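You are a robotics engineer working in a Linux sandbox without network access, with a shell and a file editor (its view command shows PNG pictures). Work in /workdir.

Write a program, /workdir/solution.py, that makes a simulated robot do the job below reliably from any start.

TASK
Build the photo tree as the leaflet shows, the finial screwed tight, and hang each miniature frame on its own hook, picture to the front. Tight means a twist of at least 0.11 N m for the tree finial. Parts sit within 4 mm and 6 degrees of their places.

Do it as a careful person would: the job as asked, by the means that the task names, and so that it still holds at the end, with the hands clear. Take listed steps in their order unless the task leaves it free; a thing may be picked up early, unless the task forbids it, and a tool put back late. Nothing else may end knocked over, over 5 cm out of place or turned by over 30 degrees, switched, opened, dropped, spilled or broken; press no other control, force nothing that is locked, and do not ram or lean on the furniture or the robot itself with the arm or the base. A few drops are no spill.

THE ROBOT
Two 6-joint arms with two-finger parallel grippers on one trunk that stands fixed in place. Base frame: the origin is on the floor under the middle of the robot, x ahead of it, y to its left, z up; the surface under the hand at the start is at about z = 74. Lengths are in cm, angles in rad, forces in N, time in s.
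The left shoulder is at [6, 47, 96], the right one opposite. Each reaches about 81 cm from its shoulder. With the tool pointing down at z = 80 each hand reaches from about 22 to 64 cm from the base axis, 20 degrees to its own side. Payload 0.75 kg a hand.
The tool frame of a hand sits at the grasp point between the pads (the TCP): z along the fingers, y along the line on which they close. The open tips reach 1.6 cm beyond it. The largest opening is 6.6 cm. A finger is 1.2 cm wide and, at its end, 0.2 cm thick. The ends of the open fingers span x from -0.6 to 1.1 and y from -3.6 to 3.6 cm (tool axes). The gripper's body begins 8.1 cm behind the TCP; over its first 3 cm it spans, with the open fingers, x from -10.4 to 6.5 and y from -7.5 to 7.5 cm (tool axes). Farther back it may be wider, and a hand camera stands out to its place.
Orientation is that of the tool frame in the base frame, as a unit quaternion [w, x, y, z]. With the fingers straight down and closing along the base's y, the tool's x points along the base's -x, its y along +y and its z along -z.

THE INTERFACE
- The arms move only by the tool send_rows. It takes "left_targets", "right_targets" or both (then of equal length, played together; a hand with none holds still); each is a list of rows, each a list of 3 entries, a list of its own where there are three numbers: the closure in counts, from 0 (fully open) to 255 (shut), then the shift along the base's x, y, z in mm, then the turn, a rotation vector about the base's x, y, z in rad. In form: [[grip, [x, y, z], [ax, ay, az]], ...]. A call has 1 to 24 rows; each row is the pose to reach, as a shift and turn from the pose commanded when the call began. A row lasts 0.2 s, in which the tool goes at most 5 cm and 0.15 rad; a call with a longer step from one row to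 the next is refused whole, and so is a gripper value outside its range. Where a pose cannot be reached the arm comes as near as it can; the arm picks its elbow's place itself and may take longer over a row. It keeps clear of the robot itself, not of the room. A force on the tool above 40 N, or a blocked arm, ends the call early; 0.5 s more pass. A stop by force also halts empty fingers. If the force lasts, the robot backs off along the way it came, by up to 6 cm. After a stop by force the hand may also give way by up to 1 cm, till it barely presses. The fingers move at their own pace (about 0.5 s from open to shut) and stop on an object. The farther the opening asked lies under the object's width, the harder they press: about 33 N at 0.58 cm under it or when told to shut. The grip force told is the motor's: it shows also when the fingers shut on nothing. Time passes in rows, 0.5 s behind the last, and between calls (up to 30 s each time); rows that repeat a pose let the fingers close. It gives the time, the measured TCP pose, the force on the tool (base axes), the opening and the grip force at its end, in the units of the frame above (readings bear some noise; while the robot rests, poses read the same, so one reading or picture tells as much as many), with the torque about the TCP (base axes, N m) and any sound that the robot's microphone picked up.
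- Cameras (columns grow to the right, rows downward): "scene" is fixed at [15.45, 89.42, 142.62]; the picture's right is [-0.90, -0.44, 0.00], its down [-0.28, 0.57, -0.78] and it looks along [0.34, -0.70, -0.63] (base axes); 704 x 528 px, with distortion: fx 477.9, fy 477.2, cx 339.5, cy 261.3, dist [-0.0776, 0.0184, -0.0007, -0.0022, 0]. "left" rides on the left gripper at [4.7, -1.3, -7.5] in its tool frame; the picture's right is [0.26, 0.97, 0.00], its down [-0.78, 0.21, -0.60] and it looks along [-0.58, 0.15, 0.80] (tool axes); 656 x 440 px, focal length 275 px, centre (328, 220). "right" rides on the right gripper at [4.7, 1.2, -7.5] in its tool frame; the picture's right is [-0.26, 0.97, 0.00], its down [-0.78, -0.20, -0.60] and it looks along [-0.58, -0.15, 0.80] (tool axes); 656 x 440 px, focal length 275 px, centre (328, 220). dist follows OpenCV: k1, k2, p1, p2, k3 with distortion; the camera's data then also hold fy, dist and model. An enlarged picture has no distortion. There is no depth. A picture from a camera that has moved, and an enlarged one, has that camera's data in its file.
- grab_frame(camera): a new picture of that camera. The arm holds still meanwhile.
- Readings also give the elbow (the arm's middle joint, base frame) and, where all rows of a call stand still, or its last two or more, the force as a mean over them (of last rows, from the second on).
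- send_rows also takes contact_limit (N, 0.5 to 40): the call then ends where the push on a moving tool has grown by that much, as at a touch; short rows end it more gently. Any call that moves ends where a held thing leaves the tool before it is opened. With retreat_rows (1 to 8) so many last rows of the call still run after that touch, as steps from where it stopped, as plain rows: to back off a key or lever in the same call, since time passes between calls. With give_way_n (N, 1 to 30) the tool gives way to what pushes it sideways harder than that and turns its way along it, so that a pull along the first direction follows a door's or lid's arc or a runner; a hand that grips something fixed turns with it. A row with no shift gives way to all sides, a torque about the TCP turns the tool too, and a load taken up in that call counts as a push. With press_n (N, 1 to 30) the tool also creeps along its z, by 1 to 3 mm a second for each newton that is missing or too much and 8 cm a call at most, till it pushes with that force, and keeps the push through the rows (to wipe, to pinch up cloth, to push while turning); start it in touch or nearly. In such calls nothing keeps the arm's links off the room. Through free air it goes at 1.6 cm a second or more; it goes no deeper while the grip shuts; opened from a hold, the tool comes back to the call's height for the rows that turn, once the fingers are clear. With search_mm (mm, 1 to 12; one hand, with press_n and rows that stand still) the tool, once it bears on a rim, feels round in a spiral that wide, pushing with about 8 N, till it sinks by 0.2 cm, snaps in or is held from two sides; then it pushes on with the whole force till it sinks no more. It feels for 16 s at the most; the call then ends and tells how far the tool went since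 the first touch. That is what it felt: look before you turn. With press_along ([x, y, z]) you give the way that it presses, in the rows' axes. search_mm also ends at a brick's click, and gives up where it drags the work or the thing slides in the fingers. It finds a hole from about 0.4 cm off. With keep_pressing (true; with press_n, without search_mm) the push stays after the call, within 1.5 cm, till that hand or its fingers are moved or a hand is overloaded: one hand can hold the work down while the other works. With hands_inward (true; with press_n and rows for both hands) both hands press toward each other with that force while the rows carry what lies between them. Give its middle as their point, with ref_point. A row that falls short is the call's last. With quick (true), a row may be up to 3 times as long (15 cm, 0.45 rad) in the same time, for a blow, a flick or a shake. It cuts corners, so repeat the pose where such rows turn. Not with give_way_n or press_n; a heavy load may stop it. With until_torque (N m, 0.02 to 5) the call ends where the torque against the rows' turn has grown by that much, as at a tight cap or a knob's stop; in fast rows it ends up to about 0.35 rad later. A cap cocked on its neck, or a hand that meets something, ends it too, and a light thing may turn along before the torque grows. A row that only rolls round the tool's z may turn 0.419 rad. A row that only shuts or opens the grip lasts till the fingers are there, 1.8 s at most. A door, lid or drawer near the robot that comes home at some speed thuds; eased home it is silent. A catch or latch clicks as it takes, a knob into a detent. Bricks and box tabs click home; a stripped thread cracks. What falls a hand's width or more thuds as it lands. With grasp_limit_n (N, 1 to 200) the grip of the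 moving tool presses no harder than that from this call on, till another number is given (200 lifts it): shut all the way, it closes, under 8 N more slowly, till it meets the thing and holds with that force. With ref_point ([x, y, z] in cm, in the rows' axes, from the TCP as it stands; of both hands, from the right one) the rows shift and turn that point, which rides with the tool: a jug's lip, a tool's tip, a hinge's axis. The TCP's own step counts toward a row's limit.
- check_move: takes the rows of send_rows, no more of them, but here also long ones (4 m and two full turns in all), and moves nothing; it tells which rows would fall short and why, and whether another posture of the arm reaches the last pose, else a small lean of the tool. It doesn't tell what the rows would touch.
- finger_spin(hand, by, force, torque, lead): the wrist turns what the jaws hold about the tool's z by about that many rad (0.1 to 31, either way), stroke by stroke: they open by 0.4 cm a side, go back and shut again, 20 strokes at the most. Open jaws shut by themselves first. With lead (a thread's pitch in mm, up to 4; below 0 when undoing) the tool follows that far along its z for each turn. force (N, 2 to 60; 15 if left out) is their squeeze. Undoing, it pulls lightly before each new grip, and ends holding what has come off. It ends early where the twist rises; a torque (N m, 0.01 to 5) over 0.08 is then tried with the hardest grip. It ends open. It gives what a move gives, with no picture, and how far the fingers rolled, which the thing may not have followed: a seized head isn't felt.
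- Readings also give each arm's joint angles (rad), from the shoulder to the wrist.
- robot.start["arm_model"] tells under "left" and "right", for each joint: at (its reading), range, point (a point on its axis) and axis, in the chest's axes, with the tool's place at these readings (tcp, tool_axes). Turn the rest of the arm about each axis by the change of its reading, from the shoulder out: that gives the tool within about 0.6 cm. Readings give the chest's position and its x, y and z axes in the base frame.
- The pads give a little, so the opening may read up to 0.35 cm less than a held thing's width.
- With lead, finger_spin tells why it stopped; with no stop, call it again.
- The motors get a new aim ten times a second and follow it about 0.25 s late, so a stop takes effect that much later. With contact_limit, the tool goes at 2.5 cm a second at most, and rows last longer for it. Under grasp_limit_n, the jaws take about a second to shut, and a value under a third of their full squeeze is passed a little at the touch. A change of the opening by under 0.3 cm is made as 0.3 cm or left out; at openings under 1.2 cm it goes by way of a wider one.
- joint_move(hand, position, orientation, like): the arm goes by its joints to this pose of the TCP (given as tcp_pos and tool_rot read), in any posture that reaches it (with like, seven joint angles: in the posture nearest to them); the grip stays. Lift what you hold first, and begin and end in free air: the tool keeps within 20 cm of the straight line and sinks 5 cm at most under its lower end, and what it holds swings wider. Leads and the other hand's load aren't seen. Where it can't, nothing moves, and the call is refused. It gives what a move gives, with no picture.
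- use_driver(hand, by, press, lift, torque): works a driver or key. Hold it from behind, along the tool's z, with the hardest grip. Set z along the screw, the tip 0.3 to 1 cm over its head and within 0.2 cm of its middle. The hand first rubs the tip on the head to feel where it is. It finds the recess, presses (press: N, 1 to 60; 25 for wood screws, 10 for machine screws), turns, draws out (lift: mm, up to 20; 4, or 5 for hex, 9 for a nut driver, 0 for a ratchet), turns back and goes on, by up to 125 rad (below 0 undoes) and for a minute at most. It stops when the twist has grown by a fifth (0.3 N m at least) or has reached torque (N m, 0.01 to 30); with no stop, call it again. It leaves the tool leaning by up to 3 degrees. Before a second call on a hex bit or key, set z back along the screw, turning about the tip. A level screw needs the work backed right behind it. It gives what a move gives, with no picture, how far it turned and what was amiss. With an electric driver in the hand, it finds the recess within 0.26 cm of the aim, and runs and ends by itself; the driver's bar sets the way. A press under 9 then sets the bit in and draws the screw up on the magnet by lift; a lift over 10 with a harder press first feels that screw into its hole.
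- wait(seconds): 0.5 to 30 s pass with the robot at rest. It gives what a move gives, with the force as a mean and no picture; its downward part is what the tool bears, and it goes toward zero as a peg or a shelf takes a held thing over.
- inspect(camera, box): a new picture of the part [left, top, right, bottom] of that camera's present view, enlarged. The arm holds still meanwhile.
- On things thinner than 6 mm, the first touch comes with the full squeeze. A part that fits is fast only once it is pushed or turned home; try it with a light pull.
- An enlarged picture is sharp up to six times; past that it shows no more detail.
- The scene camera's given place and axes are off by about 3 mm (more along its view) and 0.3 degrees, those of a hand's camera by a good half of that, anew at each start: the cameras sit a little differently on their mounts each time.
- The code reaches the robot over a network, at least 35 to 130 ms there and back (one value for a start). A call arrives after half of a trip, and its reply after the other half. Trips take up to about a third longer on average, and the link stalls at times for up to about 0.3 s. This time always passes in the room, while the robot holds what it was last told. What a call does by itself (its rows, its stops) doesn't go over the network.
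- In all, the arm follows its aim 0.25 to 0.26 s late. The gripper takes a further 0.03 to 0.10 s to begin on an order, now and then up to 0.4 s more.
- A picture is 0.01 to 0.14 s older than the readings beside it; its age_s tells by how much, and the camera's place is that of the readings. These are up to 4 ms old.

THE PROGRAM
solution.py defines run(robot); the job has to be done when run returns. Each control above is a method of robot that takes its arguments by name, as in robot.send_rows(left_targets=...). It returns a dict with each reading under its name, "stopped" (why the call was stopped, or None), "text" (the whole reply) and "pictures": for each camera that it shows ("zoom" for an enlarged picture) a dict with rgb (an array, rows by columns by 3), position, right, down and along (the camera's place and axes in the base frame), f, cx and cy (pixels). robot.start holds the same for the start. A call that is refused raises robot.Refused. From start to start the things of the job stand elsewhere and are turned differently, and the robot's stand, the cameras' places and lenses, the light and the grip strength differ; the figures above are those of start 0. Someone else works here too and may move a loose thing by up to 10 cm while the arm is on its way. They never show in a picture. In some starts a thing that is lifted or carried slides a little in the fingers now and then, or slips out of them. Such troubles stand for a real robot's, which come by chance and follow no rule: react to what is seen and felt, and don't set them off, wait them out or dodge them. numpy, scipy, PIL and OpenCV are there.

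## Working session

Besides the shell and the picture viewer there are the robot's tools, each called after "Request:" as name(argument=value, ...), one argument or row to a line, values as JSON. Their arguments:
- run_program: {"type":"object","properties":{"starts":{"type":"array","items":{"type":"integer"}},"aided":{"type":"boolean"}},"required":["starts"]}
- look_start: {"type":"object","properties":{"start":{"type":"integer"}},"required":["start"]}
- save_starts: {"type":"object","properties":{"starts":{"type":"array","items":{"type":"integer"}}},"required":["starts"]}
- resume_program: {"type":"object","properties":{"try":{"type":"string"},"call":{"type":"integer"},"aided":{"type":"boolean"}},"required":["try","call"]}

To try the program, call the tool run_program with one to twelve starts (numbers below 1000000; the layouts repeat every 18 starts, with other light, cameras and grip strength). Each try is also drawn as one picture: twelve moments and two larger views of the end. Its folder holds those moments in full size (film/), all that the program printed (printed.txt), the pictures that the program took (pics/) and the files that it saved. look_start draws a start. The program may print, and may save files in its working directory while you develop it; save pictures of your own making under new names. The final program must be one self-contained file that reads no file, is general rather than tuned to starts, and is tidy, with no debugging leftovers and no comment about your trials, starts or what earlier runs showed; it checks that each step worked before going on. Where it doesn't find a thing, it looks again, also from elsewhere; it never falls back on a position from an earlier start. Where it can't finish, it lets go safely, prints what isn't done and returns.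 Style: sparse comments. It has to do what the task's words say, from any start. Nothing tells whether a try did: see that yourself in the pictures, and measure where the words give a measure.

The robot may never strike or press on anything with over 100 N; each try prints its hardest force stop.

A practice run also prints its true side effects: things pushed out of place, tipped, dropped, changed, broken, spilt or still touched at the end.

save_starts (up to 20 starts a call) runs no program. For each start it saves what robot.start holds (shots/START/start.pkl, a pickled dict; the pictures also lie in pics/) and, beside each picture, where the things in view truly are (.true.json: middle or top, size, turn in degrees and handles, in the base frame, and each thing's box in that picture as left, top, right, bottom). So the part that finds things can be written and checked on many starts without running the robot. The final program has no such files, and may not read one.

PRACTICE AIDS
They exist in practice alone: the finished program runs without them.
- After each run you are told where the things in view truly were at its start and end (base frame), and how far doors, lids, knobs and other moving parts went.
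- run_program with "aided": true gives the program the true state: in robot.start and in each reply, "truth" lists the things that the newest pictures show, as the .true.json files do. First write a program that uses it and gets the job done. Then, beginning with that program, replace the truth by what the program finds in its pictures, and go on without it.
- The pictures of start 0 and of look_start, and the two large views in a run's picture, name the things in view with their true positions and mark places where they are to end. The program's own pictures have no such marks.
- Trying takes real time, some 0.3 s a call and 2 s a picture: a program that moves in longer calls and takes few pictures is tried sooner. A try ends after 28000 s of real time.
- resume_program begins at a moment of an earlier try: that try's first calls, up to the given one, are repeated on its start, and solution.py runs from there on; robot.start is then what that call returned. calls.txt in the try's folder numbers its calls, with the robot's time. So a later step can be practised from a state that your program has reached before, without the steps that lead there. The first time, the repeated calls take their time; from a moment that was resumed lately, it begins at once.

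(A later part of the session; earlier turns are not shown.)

```bash
cd /workdir && sed -e "s/'//g; s/, [0-9.]*)/)/g" runs/024_start4/notes.txt | cut -c1-200 | tail -n +9 | head -50
```

```text
[415] turned 699.2 0.871 [  0.  21. -23.   9.  11. -19.] 2.44 [15.2, -18.8, 15.9] [0.45, 0.03, 0.1] None []
[416] turned 700.8 0.67 [  0.  23. -25.   9.  14. -18.] 2.44 [0.5, 0.0, 4.6] [0.15, -0.07, 0.2] None []
[417] turned 702.5 0.483 [  0.  23. -27.   9.  16. -31.] 2.44 [-2.0, 3.4, 2.9] [0.07, -0.13, 0.21] None []
[418] turned 704.1 0.286 [  0.  24. -27.   9.  17. -34.] 2.44 [0.4, -1.4, 4.3] [0.23, -0.1, 0.38] None []
[419] turned 705.7 0.087 [  1.  23. -27.   5.  17. -36.] 2.44 [-1.5, 3.2, 2.1] [0.04, -0.1, 0.42] None []
[420] [(plain tru, -102.0), (long bran, -90.0), (plain tru, -88.0), (middle br, -105.0), (threaded , -114.0), (short bra, -116.0), (title pla, -79.0), (tree fini, 162.0), (tree foot, -79.0)]
[421] turned 707.5 -0.112 [  1.  23. -27.   5.  17. -36.] 2.44 [0.4, -1.1, 4.3] [0.04, 0.13, 0.4] None []
[422] [(plain tru, -102.0), (long bran, -90.0), (plain tru, -88.0), (middle br, -105.0), (threaded , -114.0), (short bra, -115.0), (title pla, -79.0), (tree fini, 158.0), (tree foot, -79.0)]
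[423] turned 709.3 -0.311 [  0.  25. -32.   4.  24. -37.] 2.44 [14.9, -19.4, 16.7] [0.25, 0.27, 0.41] None []
[424] [(plain tru, -102.0), (long bran, -90.0), (plain tru, -88.0), (middle br, -105.0), (threaded , -114.0), (short bra, -115.0), (title pla, -79.0), (tree fini, 157.0), (tree foot, -79.0)]
[425] turned 711.1 -0.517 [  1.  26. -33.   2.  25. -31.] 2.44 [-2.0, 2.1, 1.4] [0.0, -0.16, 0.36] None []
[426] [(plain tru, -101.0), (long bran, -90.0), (plain tru, -88.0), (middle br, -104.0), (threaded , -112.0), (short bra, -113.0), (title pla, -79.0), (tree fini, 159.0), (tree foot, -79.0)]
[427] turned 712.9 -0.709 [  1.  26. -34.   2.  24. -39.] 2.44 [-7.2, 8.7, 0.0] [-0.25, -0.07, 0.47] None []
[428] [(plain tru, -103.0), (long bran, -91.0), (plain tru, -89.0), (middle br, -107.0), (threaded , -116.0), (short bra, -117.0), (title pla, -79.0), (tree fini, 155.0), (tree foot, -79.0)]
[429] turned 714.8 -0.915 [  2.  25. -34.  -2.  23. -33.] 2.44 [-5.5, 6.3, -0.9] [-0.23, -0.09, 0.42] None []
[430] [(plain tru, -102.0), (long bran, -90.0), (plain tru, -88.0), (middle br, -105.0), (threaded , -113.0), (short bra, -115.0), (title pla, -79.0), (tree fini, 157.0), (tree foot, -79.0)]
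[431] turned 716.6 -1.122 [  2.  26. -36.  -2.  23. -26.] 2.44 [-5.4, 6.7, -0.3] [-0.11, -0.19, 0.33] None []
[432] [(plain tru, -100.0), (long bran, -89.0), (plain tru, -87.0), (middle br, -103.0), (threaded , -111.0), (short bra, -112.0), (title pla, -79.0), (tree fini, 159.0), (tree foot, -79.0)]
[433] turned 718.4 -1.312 [  3.  26. -37.  -3.  26. -36.] 2.44 [11.2, -14.9, 11.7] [0.11, 0.18, 0.42] None []
[434] [(plain tru, -102.0), (long bran, -91.0), (plain tru, -89.0), (middle br, -106.0), (threaded , -115.0), (short bra, -116.0), (title pla, -79.0), (tree fini, 155.0), (tree foot, -79.0)]
[435] turned 720.2 -1.517 [  3.  25. -34.  -4.  17. -31.] 2.44 [-5.4, 5.6, 0.0] [0.3, 0.13, 0.35] None []
[436] [(plain tru, -101.0), (long bran, -90.0), (plain tru, -88.0), (middle br, -105.0), (threaded , -113.0), (short bra, -114.0), (title pla, -79.0), (tree fini, 156.0), (tree foot, -79.0)]
[437] back 721.9 -1.34 [  4.  26. -36.  -5.  20.  -8.] 2.44 [12.1, -16.1, 14.3] [0.4, 0.21, 0.09] None []
[438] [(plain tru, -94.0), (long bran, -87.0), (plain tru, -85.0), (middle br, -98.0), (threaded , -102.0), (short bra, -103.0), (title pla, -79.0), (tree fini, 167.0), (tree foot, -79.0)]
[439] back 723.9 -1.145 [  2.  26. -36.  -3.  23.  -4.] 2.44 [0.6, -2.0, 5.1] [0.01, -0.03, -0.01] None []
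[440] [(plain tru, -87.0), (long bran, -84.0), (plain tru, -83.0), (middle br, -89.0), (threaded , -91.0), (short bra, -92.0), (title pla, -79.0), (tree fini, 178.0), (tree foot, -79.0)]
[441] back 725.7 -0.942 [  2.  26. -36.  -3.  22.  -6.] 2.44 [5.2, -5.6, 7.7] [0.23, 0.13, -0.04] None []
[442] [(plain tru, -81.0), (long bran, -83.0), (plain tru, -82.0), (middle br, -82.0), (threaded , -79.0), (short bra, -81.0), (title pla, -79.0), (tree fini, -171.0), (tree foot, -79.0)]
[443] back 727.5 -0.745 [  1.  26. -36.  -2.  24.  -3.] 2.44 [-1.9, 4.2, 0.6] [-0.21, -0.08, -0.02] None []
[444] [(plain tru, -73.0), (long bran, -78.0), (plain tru, -78.0), (middle br, -74.0), (threaded , -68.0), (short bra, -70.0), (title pla, -79.0), (tree fini, -159.0), (tree foot, -79.0)]
[445] back 729.3 -0.553 [  0.  28. -39.  -2.  25.   5.] 2.44 [4.6, -7.3, 5.7] [0.14, 0.08, -0.11] None []
[446] [(plain tru, -65.0), (long bran, -73.0), (plain tru, -73.0), (middle br, -65.0), (threaded , -57.0), (short bra, -59.0), (title pla, -79.0), (tree fini, -148.0), (tree foot, -79.0)]
[447] back 731.1 -0.36 [ -1.  29. -41.  -1.  28.  12.] 2.44 [0.0, -0.9, 3.4] [-0.12, -0.03, -0.31] None []
[448] [(plain tru, -58.0), (long bran, -70.0), (plain tru, -70.0), (middle br, -57.0), (threaded , -47.0), (short bra, -48.0), (title pla, -79.0), (tree fini, -137.0), (tree foot, -79.0)]
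```

```bash
cd /workdir; ls -la; wc -l src/*.py dev/*.py; ls runs
```

```text
total 432
drwxr-xr-x  8 agent agent   4096 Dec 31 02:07 .
drwxr-xr-x 22 root  root    4096 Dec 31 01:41 ..
drwxr-xr-x  2 agent agent   4096 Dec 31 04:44 dev
drwxr-xr-x  2 agent agent   4096 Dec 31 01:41 pics
drwxr-xr-x 26 agent agent   4096 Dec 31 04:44 runs
drwxr-xr-x 38 agent agent   4096 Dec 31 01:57 shots
-rw-r--r--  1 agent agent 408539 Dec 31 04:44 solution.py
drwxr-xr-x  2 agent agent   4096 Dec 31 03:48 src
drwxr-xr-x  3 agent agent   4096 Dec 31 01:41 start0
   120 src/a_geom.py
   110 src/b_models.py
    96 src/c_parts.py
    78 src/d_state.py
   176 src/e_vision.py
   284 src/f_arm.py
   181 src/g_site.py
   169 src/h_plan.py
    51 src/i_find.py
   304 src/j_job.py
    82 dev/b_models_old.py
    18 dev/calib_an.py
    11 dev/calls.py
    18 dev/common.py
    31 dev/e1.py
    15 dev/e2.py
    33 dev/e3.py
    47 dev/e4.py
    37 dev/fake.py
    49 dev/kin0.py
    47 dev/lib0.py
    24 dev/make.py
    23 dev/maps.py
    20 dev/mont.py
    14 dev/palm_view.py
    81 dev/parts0.py
    25 dev/pnp.py
    16 dev/servo_an.py
    25 dev/show.py
     8 dev/sites.py
   137 dev/vis0.py
    10 dev/viz.py
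    22 dev/x_flip.py
    14 dev/x_palm.py
    21 dev/x_servo.py
    15 dev/x_settle.py
    32 dev/x_spin.py
    19 dev/x_spin2.py
    64 dev/z_debug.py
  2527 total
002_start1
003_start1
004_start4
005_start4
007_start22
007_start4
008_start4
009_start4
010_start10
010_start4
011_start4
012_start4
013_start4
014_start4
015_start4
016_start4
017_start4
018_start4
019_start4
020_start4
021_start4
022_start4
023_start4
024_start4
```

```bash
cd /workdir; cat src/a_geom.py src/b_models.py
```

```text
"""Builds the photo tree with two soft arms, guided by fitting part models to camera edges."""
import itertools
from functools import cached_property, lru_cache

import cv2
import numpy as np
from scipy.linalg import block_diag
from scipy.optimize import lsq_linear
from scipy.spatial import ConvexHull
from scipy.spatial.distance import cdist
from scipy.spatial.transform import Rotation

# Lengths are in cm. Poses are 4x4 matrices. A part's own axes: x right, y back, z up.
TABLE = 74.0
X, Y, Z = np.eye(3)
DEG = np.pi / 180
RANDOM = np.random.default_rng(0)


class Trouble(Exception):
    """A step did not work."""


class Stopped(Trouble):
    """The robot ended a move early."""


class Missing(Trouble):
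    """A thing is not where it was thought to be."""


# ---------------------------------------------------------------- geometry

def rot(v):
    return cv2.Rodrigues(np.asarray(v, float))[0]


def rotvec(R):
    return Rotation.from_matrix(R[:3, :3]).as_rotvec()


def pose(p=(0, 0, 0), R=None):
    T = np.eye(4)
    T[:3, 3] = p
    if R is not None:
        T[:3, :3] = R[:3, :3]
    return T


def shift(x=0.0, y=0.0, z=0.0):
    return pose((x, y, z))


def turn(axis, degrees):
    return pose(R=rot(np.asarray(axis) * degrees * DEG))


def inv(T):
    return pose(-T[:3, :3].T @ T[:3, 3], T[:3, :3].T)


def apply(T, P):
    return np.asarray(P, float) @ T[:3, :3].T + T[:3, 3]


def norm(v):
    return np.linalg.norm(v, axis=-1)


def unit(v):
    return v / (norm(v)[..., None] + 1e-12)


def gap(A, B):
    """Shift and turn, in base axes, that lead from pose B to pose A."""
    return np.r_[A[:3, 3] - B[:3, 3], rotvec(A[:3, :3] @ B[:3, :3].T)]


def nudged(T, d):
    return pose(T[:3, 3] + d[:3], rot(d[3:]) @ T[:3, :3])


def skew(v):
    return np.array([[0, -v[2], v[1]], [v[2], 0, -v[0]], [-v[1], v[0], 0]])


def adjoint(T):
    A = np.zeros((6, 6))
    A[:3, :3] = A[3:, 3:] = T[:3, :3]
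    A[:3, 3:] = skew(T[:3, 3]) @ T[:3, :3]
    return A


def yaw_of(T):
    return np.arctan2(T[1, 0], T[0, 0]) / DEG


def tilt_of(T):
    return np.arccos(np.clip(T[2, 2], -1, 1)) / DEG


def wrap(degrees, period=360.0):
    return (degrees + period / 2) % period - period / 2


def levelled(T):
    return pose(T[:3, 3]) @ turn(Z, yaw_of(T))


def pointing(p, z, y=None):
    """A pose at p whose z axis runs along z, and whose y axis is as near to y as it can be."""
    z = unit(np.asarray(z, float))
    x = unit(np.cross(np.eye(3)[abs(z).argmin()] if y is None else y, z))
    return pose(p, np.c_[x, np.cross(z, x), z])


def grid(*axes):
    return np.array(list(itertools.product(*axes)), float)


# ---------------------------------------------------------------- shapes

class Solid:
    """A convex piece. Edges of faces whose normal is in `seams` are joints, not outlines."""

    def __init__(self, points, stuff, seams=(), creases=True, drawn=True):
        hull = ConvexHull(points)
        self.points, self.stuff = hull.points[hull.vertices], stuff
        self.triangles = hull.points[hull.simplices]
        self.planes = hull.equations[np.unique(hull.equations.round(4), axis=0, return_index=True)[1]]
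        self.edges = []
        normals = hull.equations[:, :3]
        for i, k in itertools.product(range(len(normals) if drawn else 0), range(3)):
            j = hull.neighbors[i, k]
            bend = normals[i] @ normals[j]
            if j > i and bend < 0.9999 and all(max(normals[i] @ s, normals[j] @ s) < 0.999 for s in seams):
                a, b = hull.points[np.delete(hull.simplices[i], k)]
                self.edges.append(np.r_[a, b, normals[i], normals[j], creases and bend < 0.85])

    def surface(self, spacing):
        out = []
        for corners in self.triangles:
            n = int(norm(corners - np.roll(corners, 1, 0)).max() / spacing) + 1
            ij = np.array(np.triu_indices(n + 1)).T
            out.append(np.c_[ij[:, 0], ij[:, 1] - ij[:, 0], n - ij[:, 1]] / n @ corners)
        P = np.vstack([self.points] + out)
        return P[np.unique(np.floor(P / spacing), axis=0, return_index=True)[1]]


def box(size, centre, stuff, **kw):
    return Solid(grid(*[(-0.5, 0.5)] * 3) * size + centre, stuff, **kw)


def rod(a, b, ra, rb, stuff, n=12, ends=(False, False), **kw):
    a, b = np.array(a, float), np.array(b, float)
    axis = unit(b - a)
    u = unit(np.cross(axis, Y if abs(axis[1]) < 0.9 else X))
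    t = (np.arange(n) + 0.5) * 2 * np.pi / n
    ring = np.outer(np.cos(t), u) + np.outer(np.sin(t), np.cross(axis, u))
    seams = [s for s, shown in zip((-axis, axis), ends) if not shown]
    return Solid(np.vstack([a + ra * ring, b + rb * ring]), stuff, seams, **kw)


def wire(points, radius, stuff):
    return [rod(a, b, radius, radius, stuff) for a, b in zip(points, points[1:])]


def drum(z0, z1, r0, r1, stuff, n=32, ends=(True, True), **kw):
    return rod(Z * z0, Z * z1, r0, r1, stuff, n, ends, **kw)


def lathe(profile, stuff, n):
    t = np.arange(n) * 2 * np.pi / n
    return Solid(np.vstack([np.c_[r * np.cos(t), r * np.sin(t), np.full(n, z)] for r, z in profile]), stuff, creases=False)


def outline(corners, normal):
    """Edges drawn on a face, such as the rim of a hole."""
    corners = np.array(corners, float)
    return [np.r_[a, b, normal, normal, 1] for a, b in zip(corners, np.roll(corners, -1, 0))]


def rectangle(w, d, centre, normal=Z):
    u, v = (X, Y) if abs(normal[2]) else (X, Z)
    corners = [centre + u * i * w / 2 + v * j * d / 2 for i, j in ((1, 1), (-1, 1), (-1, -1), (1, -1))]
    return outline(corners, normal)


class Model:
    def __init__(self, solids, marks=(), spacing=0.5):
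        self.solids, self.spacing = solids, spacing
        E = np.array([e for s in solids for e in s.edges] + list(marks)).reshape(-1, 13)
        self.stuff = np.array([s.stuff for s in solids for _ in s.edges] + [""] * len(marks))
        self.a, self.b, self.n1, self.n2, self.crease = E[:, :3], E[:, 3:6], E[:, 6:9], E[:, 9:12], E[:, 12] > 0
        self.points = np.vstack([s.points for s in solids])
        self.low, self.high = self.points.min(0), self.points.max(0)
        self.centre = (self.low + self.high) / 2
        self.radius = norm(self.points - self.centre).max()
        self.planes = np.vstack([s.planes for s in solids])
        self.first = np.cumsum([0] + [len(s.planes) for s in solids[:-1]])

    @cached_property
    def cloud(self):
        return np.vstack([s.surface(self.spacing) for s in self.solids])

    def hides(self, eye, P, grow=0.0, skin=0.03):
        """Which points lie behind or in the model, as seen from the eye (all in the model's axes)."""
        ray = unit(P - eye)
        near = norm(np.cross(self.centre - eye, ray)) < self.radius + 2 * grow
        hidden = np.zeros(len(P), bool)
        if near.any():
            N = self.planes[:, :3]
            start = N @ eye + self.planes[:, 3] - grow + 0.012
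            rate = ray[near] @ N.T
            t = -start / np.where(abs(rate) < 1e-9, 1e-9, rate)
            enter = np.maximum.reduceat(np.where(rate <= -1e-9, t, 0), self.first, 1)
            leave = np.minimum.reduceat(np.where(rate > -1e-9, t, 1e9), self.first, 1)
            reach = norm(P[near] - eye)[:, None] - skin
            hidden[near] = (enter < np.minimum(leave, reach)).any(1)
        return hidden

    def depth(self, P):
        """Roughly how far points lie outside the model (negative inside)."""
        return np.maximum.reduceat(P @ self.planes[:, :3].T + self.planes[:, 3], self.first, 1).min(1)

    def clearance(self, P, limit):
        near = ((P > self.low - limit) & (P < self.high + limit)).all(1)
        return min(limit, self.depth(P[near]).min()) if near.any() else limit
```

```bash
cd /workdir; cat src/c_parts.py src/d_state.py
```

```text
# ---------------------------------------------------------------- the kit and the hands

KNOTS = {"long": ((4.11, 0.82), (11.23, 2.38), (14.0, 2.6)),
         "middle": ((3.08, 0.8), (7.76, 2.38), (9.5, 2.6)),
         "short": ((2.09, 0.73), (4.24, 2.38), (5.0, 2.6))}
TRUNK_TOP, HUB_TOP, FOOT_TOP, BOARD_TOP, BAIL_TOP = 6.3, 1.2, 2.0, 0.6, 7.85
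SLOT_Y, SLOT_DEPTH = -4.2, 0.8
TRUNK_SPOTS = {"lower trunk": (9.5, 3.5), "upper trunk": (9.5, 10.5), "threaded trunk": (9.5, -3.5)}
SEATS = {"long": (-10, 0), "middle": (-4, 4), "short": (2, 8.5)}
HOLDERS = grid((1.05, 9.57), (-8.33, 0, 8.33))[:, ::-1]
PLATE_SPOT = (0, -7.5)
# From the leaflet: each frame's branch and side (-1 is left, seen from the front).
HOOKS = {"red": ("long", -1), "blue": ("long", 1), "green": ("middle", -1), "yellow": ("middle", 1),
         "white": ("short", -1), "purple": ("short", 1)}
# What each piece of the stem goes onto, at what height, and how deep.
STACK = {"lower trunk": ("foot", FOOT_TOP, 1.6), "long": ("lower trunk", TRUNK_TOP, 2.8),
         "upper trunk": ("lower trunk", TRUNK_TOP + HUB_TOP, 1.6), "middle": ("upper trunk", TRUNK_TOP, 2.8),
         "threaded trunk": ("upper trunk", TRUNK_TOP + HUB_TOP, 1.6), "short": ("threaded trunk", TRUNK_TOP, 2.2)}
ORDER = [*STACK, "plate", "finial", *HOOKS]


def tenon(z0, z1):
    square = grid((-1, 1), (-1, 1))
    rings = ((0.45, z0), (0.45, z1 - 0.2), (0.31, z1))
    return Solid(np.vstack([np.c_[square * r, np.full(4, z)] for r, z in rings]), "brass")


def trunk_model(threaded):
    wood = [drum(0, 2.0, 1.094, 1.093, "bark", ends=(True, False)),
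            drum(2.0, 3.9, 1.093, 0.978, "bark", ends=(False, False)),
            drum(3.9, TRUNK_TOP, 0.978, 1.086, "bark", ends=(False, True))]
    stud = [tenon(TRUNK_TOP, 7.47), drum(7.47, 8.47, 0.29, 0.29, "steel", 16, (False, True))]
    return Model(wood + (stud if threaded else [tenon(TRUNK_TOP, 9.1)]), rectangle(0.98, 0.98, 0 * Z, -Z))


def branch_model(knots):
    solids = [box((2.19, 2.19, HUB_TOP), Z * HUB_TOP / 2, "iron")]
    for side in (-1, 1):
        x, z = side * knots[-1][0], knots[-1][1]
        solids += wire([(side * 0.9, 0, 0.6)] + [(side * a, 0, b) for a, b in knots], 0.345, "iron")
        solids += wire([(x, 0, z), (x, -2.2, z), (x, -2.6, z + 0.5)], 0.19, "brass")
    return Model(solids, rectangle(0.98, 0.98, Z * HUB_TOP) + rectangle(0.98, 0.98, 0 * Z, -Z))


def frame_model(colour):
    bail = [(-0.8, 0, 5.8), (-1.0, 0, 6.87), (0, 0, BAIL_TOP), (1.0, 0, 6.87), (0.8, 0, 5.8)]
    return Model([box((5.2, 0.94, 5.8), Z * 2.9, colour)] + wire(bail, 0.12, "brass"),
                 rectangle(4.05, 4.65, np.array([0, -0.47, 2.9]), -Y))


def board_model(depth, blocks):
    solids = [box(size, (x, y, BOARD_TOP + size[2] / 2), "wood") for size, (x, y) in blocks]
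    return Model([box((25, depth, BOARD_TOP), Z * BOARD_TOP / 2, "wood")] + solids, spacing=0.7)


FOOT = Model([lathe(((6.99, 0), (6.99, 1.86), (6.85, FOOT_TOP)), "marble", 72), tenon(FOOT_TOP, 3.6)],
             rectangle(6.12, 0.48, np.array([0, SLOT_Y, FOOT_TOP])))
FINIAL = Model([drum(0, 1.11, 0.8, 0.8, "brass", ends=(True, False)),
                lathe(((0.8, 1.11), (1.29, 1.49), (1.29, 2.54), (0.7, 3.0)), "brass", 32)], spacing=0.3)
PLATE = Model([box((6.0, 0.36, 2.8), Z * 1.4, "brass")])
PLAIN_TRUNK, THREADED_TRUNK = trunk_model(False), trunk_model(True)
BRANCHES = {name: branch_model(knots) for name, knots in KNOTS.items()}
FRAMES = {colour: frame_model(colour) for colour in HOOKS}
BRANCH_BOARD = board_model(31, [((1.55, 1.55, 1.2), at) for at in SEATS.values()])
FRAME_BOARD = board_model(24, [((6.4, 2.2, 0.97), at) for at in HOLDERS] + [((7.2, 1.6, 0.8), PLATE_SPOT)])

FINGER = np.array([[.81, 0, 1.65], [-.17, 0, 1.62], [.81, .19, 1.65], [-.17, .19, 1.62],
                   [2.3, .52, -4], [-2.6, .67, -5], [1.92, 2.72, -4], [-2.6, 3.0, -5]])
KNUCKLE = np.array([[x, y, z] for y in (0.6, 2.9) for x, z in (
    (2.0, -3.9), (2.7, -4.3), (3.0, -5.0), (2.8, -5.7), (2.0, -8.1), (-3.6, -8.1), (-3.0, -4.6))])
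PINCH = np.array([0.32, 0.0, 1.15])
OPEN = 6.59
PALM = [box((6.6, 15.0, 3.0), (0.2, 0, -9.6), "hand", drawn=False),
        box((7.0, 7.0, 8.0), (0, 0, -14.5), "hand", drawn=False),
        box((8.4, 5.2, 6.0), (-6.2, 0, -11.1), "hand", drawn=False)]


@lru_cache(maxsize=None)
def finger_model(opening):
    return Model([Solid((shape + Y * opening / 2) * (1, side, 1), "hand", creases=False, drawn=shape is FINGER)
                  for side in (-1, 1) for shape in (FINGER, KNUCKLE)], spacing=0.8)


@lru_cache(maxsize=None)
def palm_model(side):
    return Model(PALM + [box((3.2, 2.4, 2.6), (5.0, -1.35 * side, -8.2), "hand", drawn=False)], spacing=1.2)


LINK = Model([drum(-4, 36, 4.5, 4.5, "hand", 8, drawn=False)])
PLATFORM = Model([box((45, 126, 23), (-5.2, 0, 71.5), "hand", drawn=False)])
TABLE_TOP = Model([box((122, 74, 2), (0, 37, -1), "table", seams=(Y, -Z))])
# The space behind the frame board, where the leaflet leans, from the middle of the table's front edge.
LEAFLET = Model([Solid(np.array([(x, y, z) for x in (-6, 61) for y, z in ((39, 0), (74, 0), (50, 28), (74, 28))]),
                       "paper", drawn=False)])


# ---------------------------------------------------------------- what is known, and how well

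class Belief:
    """One Kalman filter over the poses of all things and the hidden errors of arms and cameras."""

    def __init__(self):
        self.nodes, self.cov = [], np.zeros((0, 0))

    def add(self, node, sigma):
        self.nodes.append(node)
        self.cov = block_diag(self.cov, np.diag(np.square(sigma)))
        return slice(len(self.cov) - len(sigma), len(self.cov))

    def root(self):
        power, axes = np.linalg.eigh(self.cov)
        return axes * np.sqrt(np.maximum(power, 0))

    def nudge(self, d):
        for node in self.nodes:
            node.nudge(d[node.at])

    def fade(self, at, keep, sigma):
        self.cov[at] *= keep
        self.cov[:, at] *= keep
        self.cov[at, at] += np.diag(np.square(sigma))


def spread(across, up, lean, spin):
    return np.array([across, across, up, lean * DEG, lean * DEG, spin * DEG])


class Thing:
    """A part or a camera. Its pose is kept relative to what carries it."""

    def __init__(self, belief, name, model, parent, local, sigma):
        self.belief, self.name, self.model, self.parent, self.local = belief, name, model, parent, local
        self.at = belief.add(self, sigma)

    @property
    def T(self):
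        return self.parent.T @ self.local if self.parent else self.local

    def axes(self):
        return adjoint(pose(self.T[:3, 3], self.parent.T if self.parent else None))

    def jacobian(self):
        """The twist about the base's origin that a change of the filter's state gives to this thing."""
        J = self.parent.jacobian() if self.parent else np.zeros((6, len(self.belief.cov)))
        J[:, self.at] += self.axes()
        return J

    def nudge(self, d):
        self.local = nudged(self.local, d)

    def put(self, parent, local, sigma):
        self.parent, self.local = parent, local
        self.belief.fade(self.at, 0, sigma)

    def loosen(self, sigma, pivot=None):
        """Add doubt, along the carrier's axes; it may have turned about the pivot, a point of the carrier."""
        A = (np.eye(6) if pivot is None else adjoint(pose(pivot - self.local[:3, 3]))) * sigma
        self.belief.cov[self.at, self.at] += A @ A.T

    def pass_to(self, parent, sigma):
        """Change the carrier, keeping the pose and what is known of it."""
        J = self.jacobian() - (parent.jacobian() if parent else 0)
        self.parent, self.local = parent, inv(parent.T) @ self.T if parent else self.T
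        F = np.eye(J.shape[1])
        F[self.at] = np.linalg.solve(self.axes(), J)
        self.belief.cov = F @ self.belief.cov @ F.T
        self.loosen(sigma)

    def doubt(self, other, point):
        """Standard deviation, in the worst direction, of one of its points relative to another thing."""
        J = np.c_[np.eye(3), -skew(apply(self.T, point))] @ (self.jacobian() - other.jacobian())
        return np.sqrt(np.linalg.eigvalsh(J @ self.belief.cov @ J.T)[-1])
```

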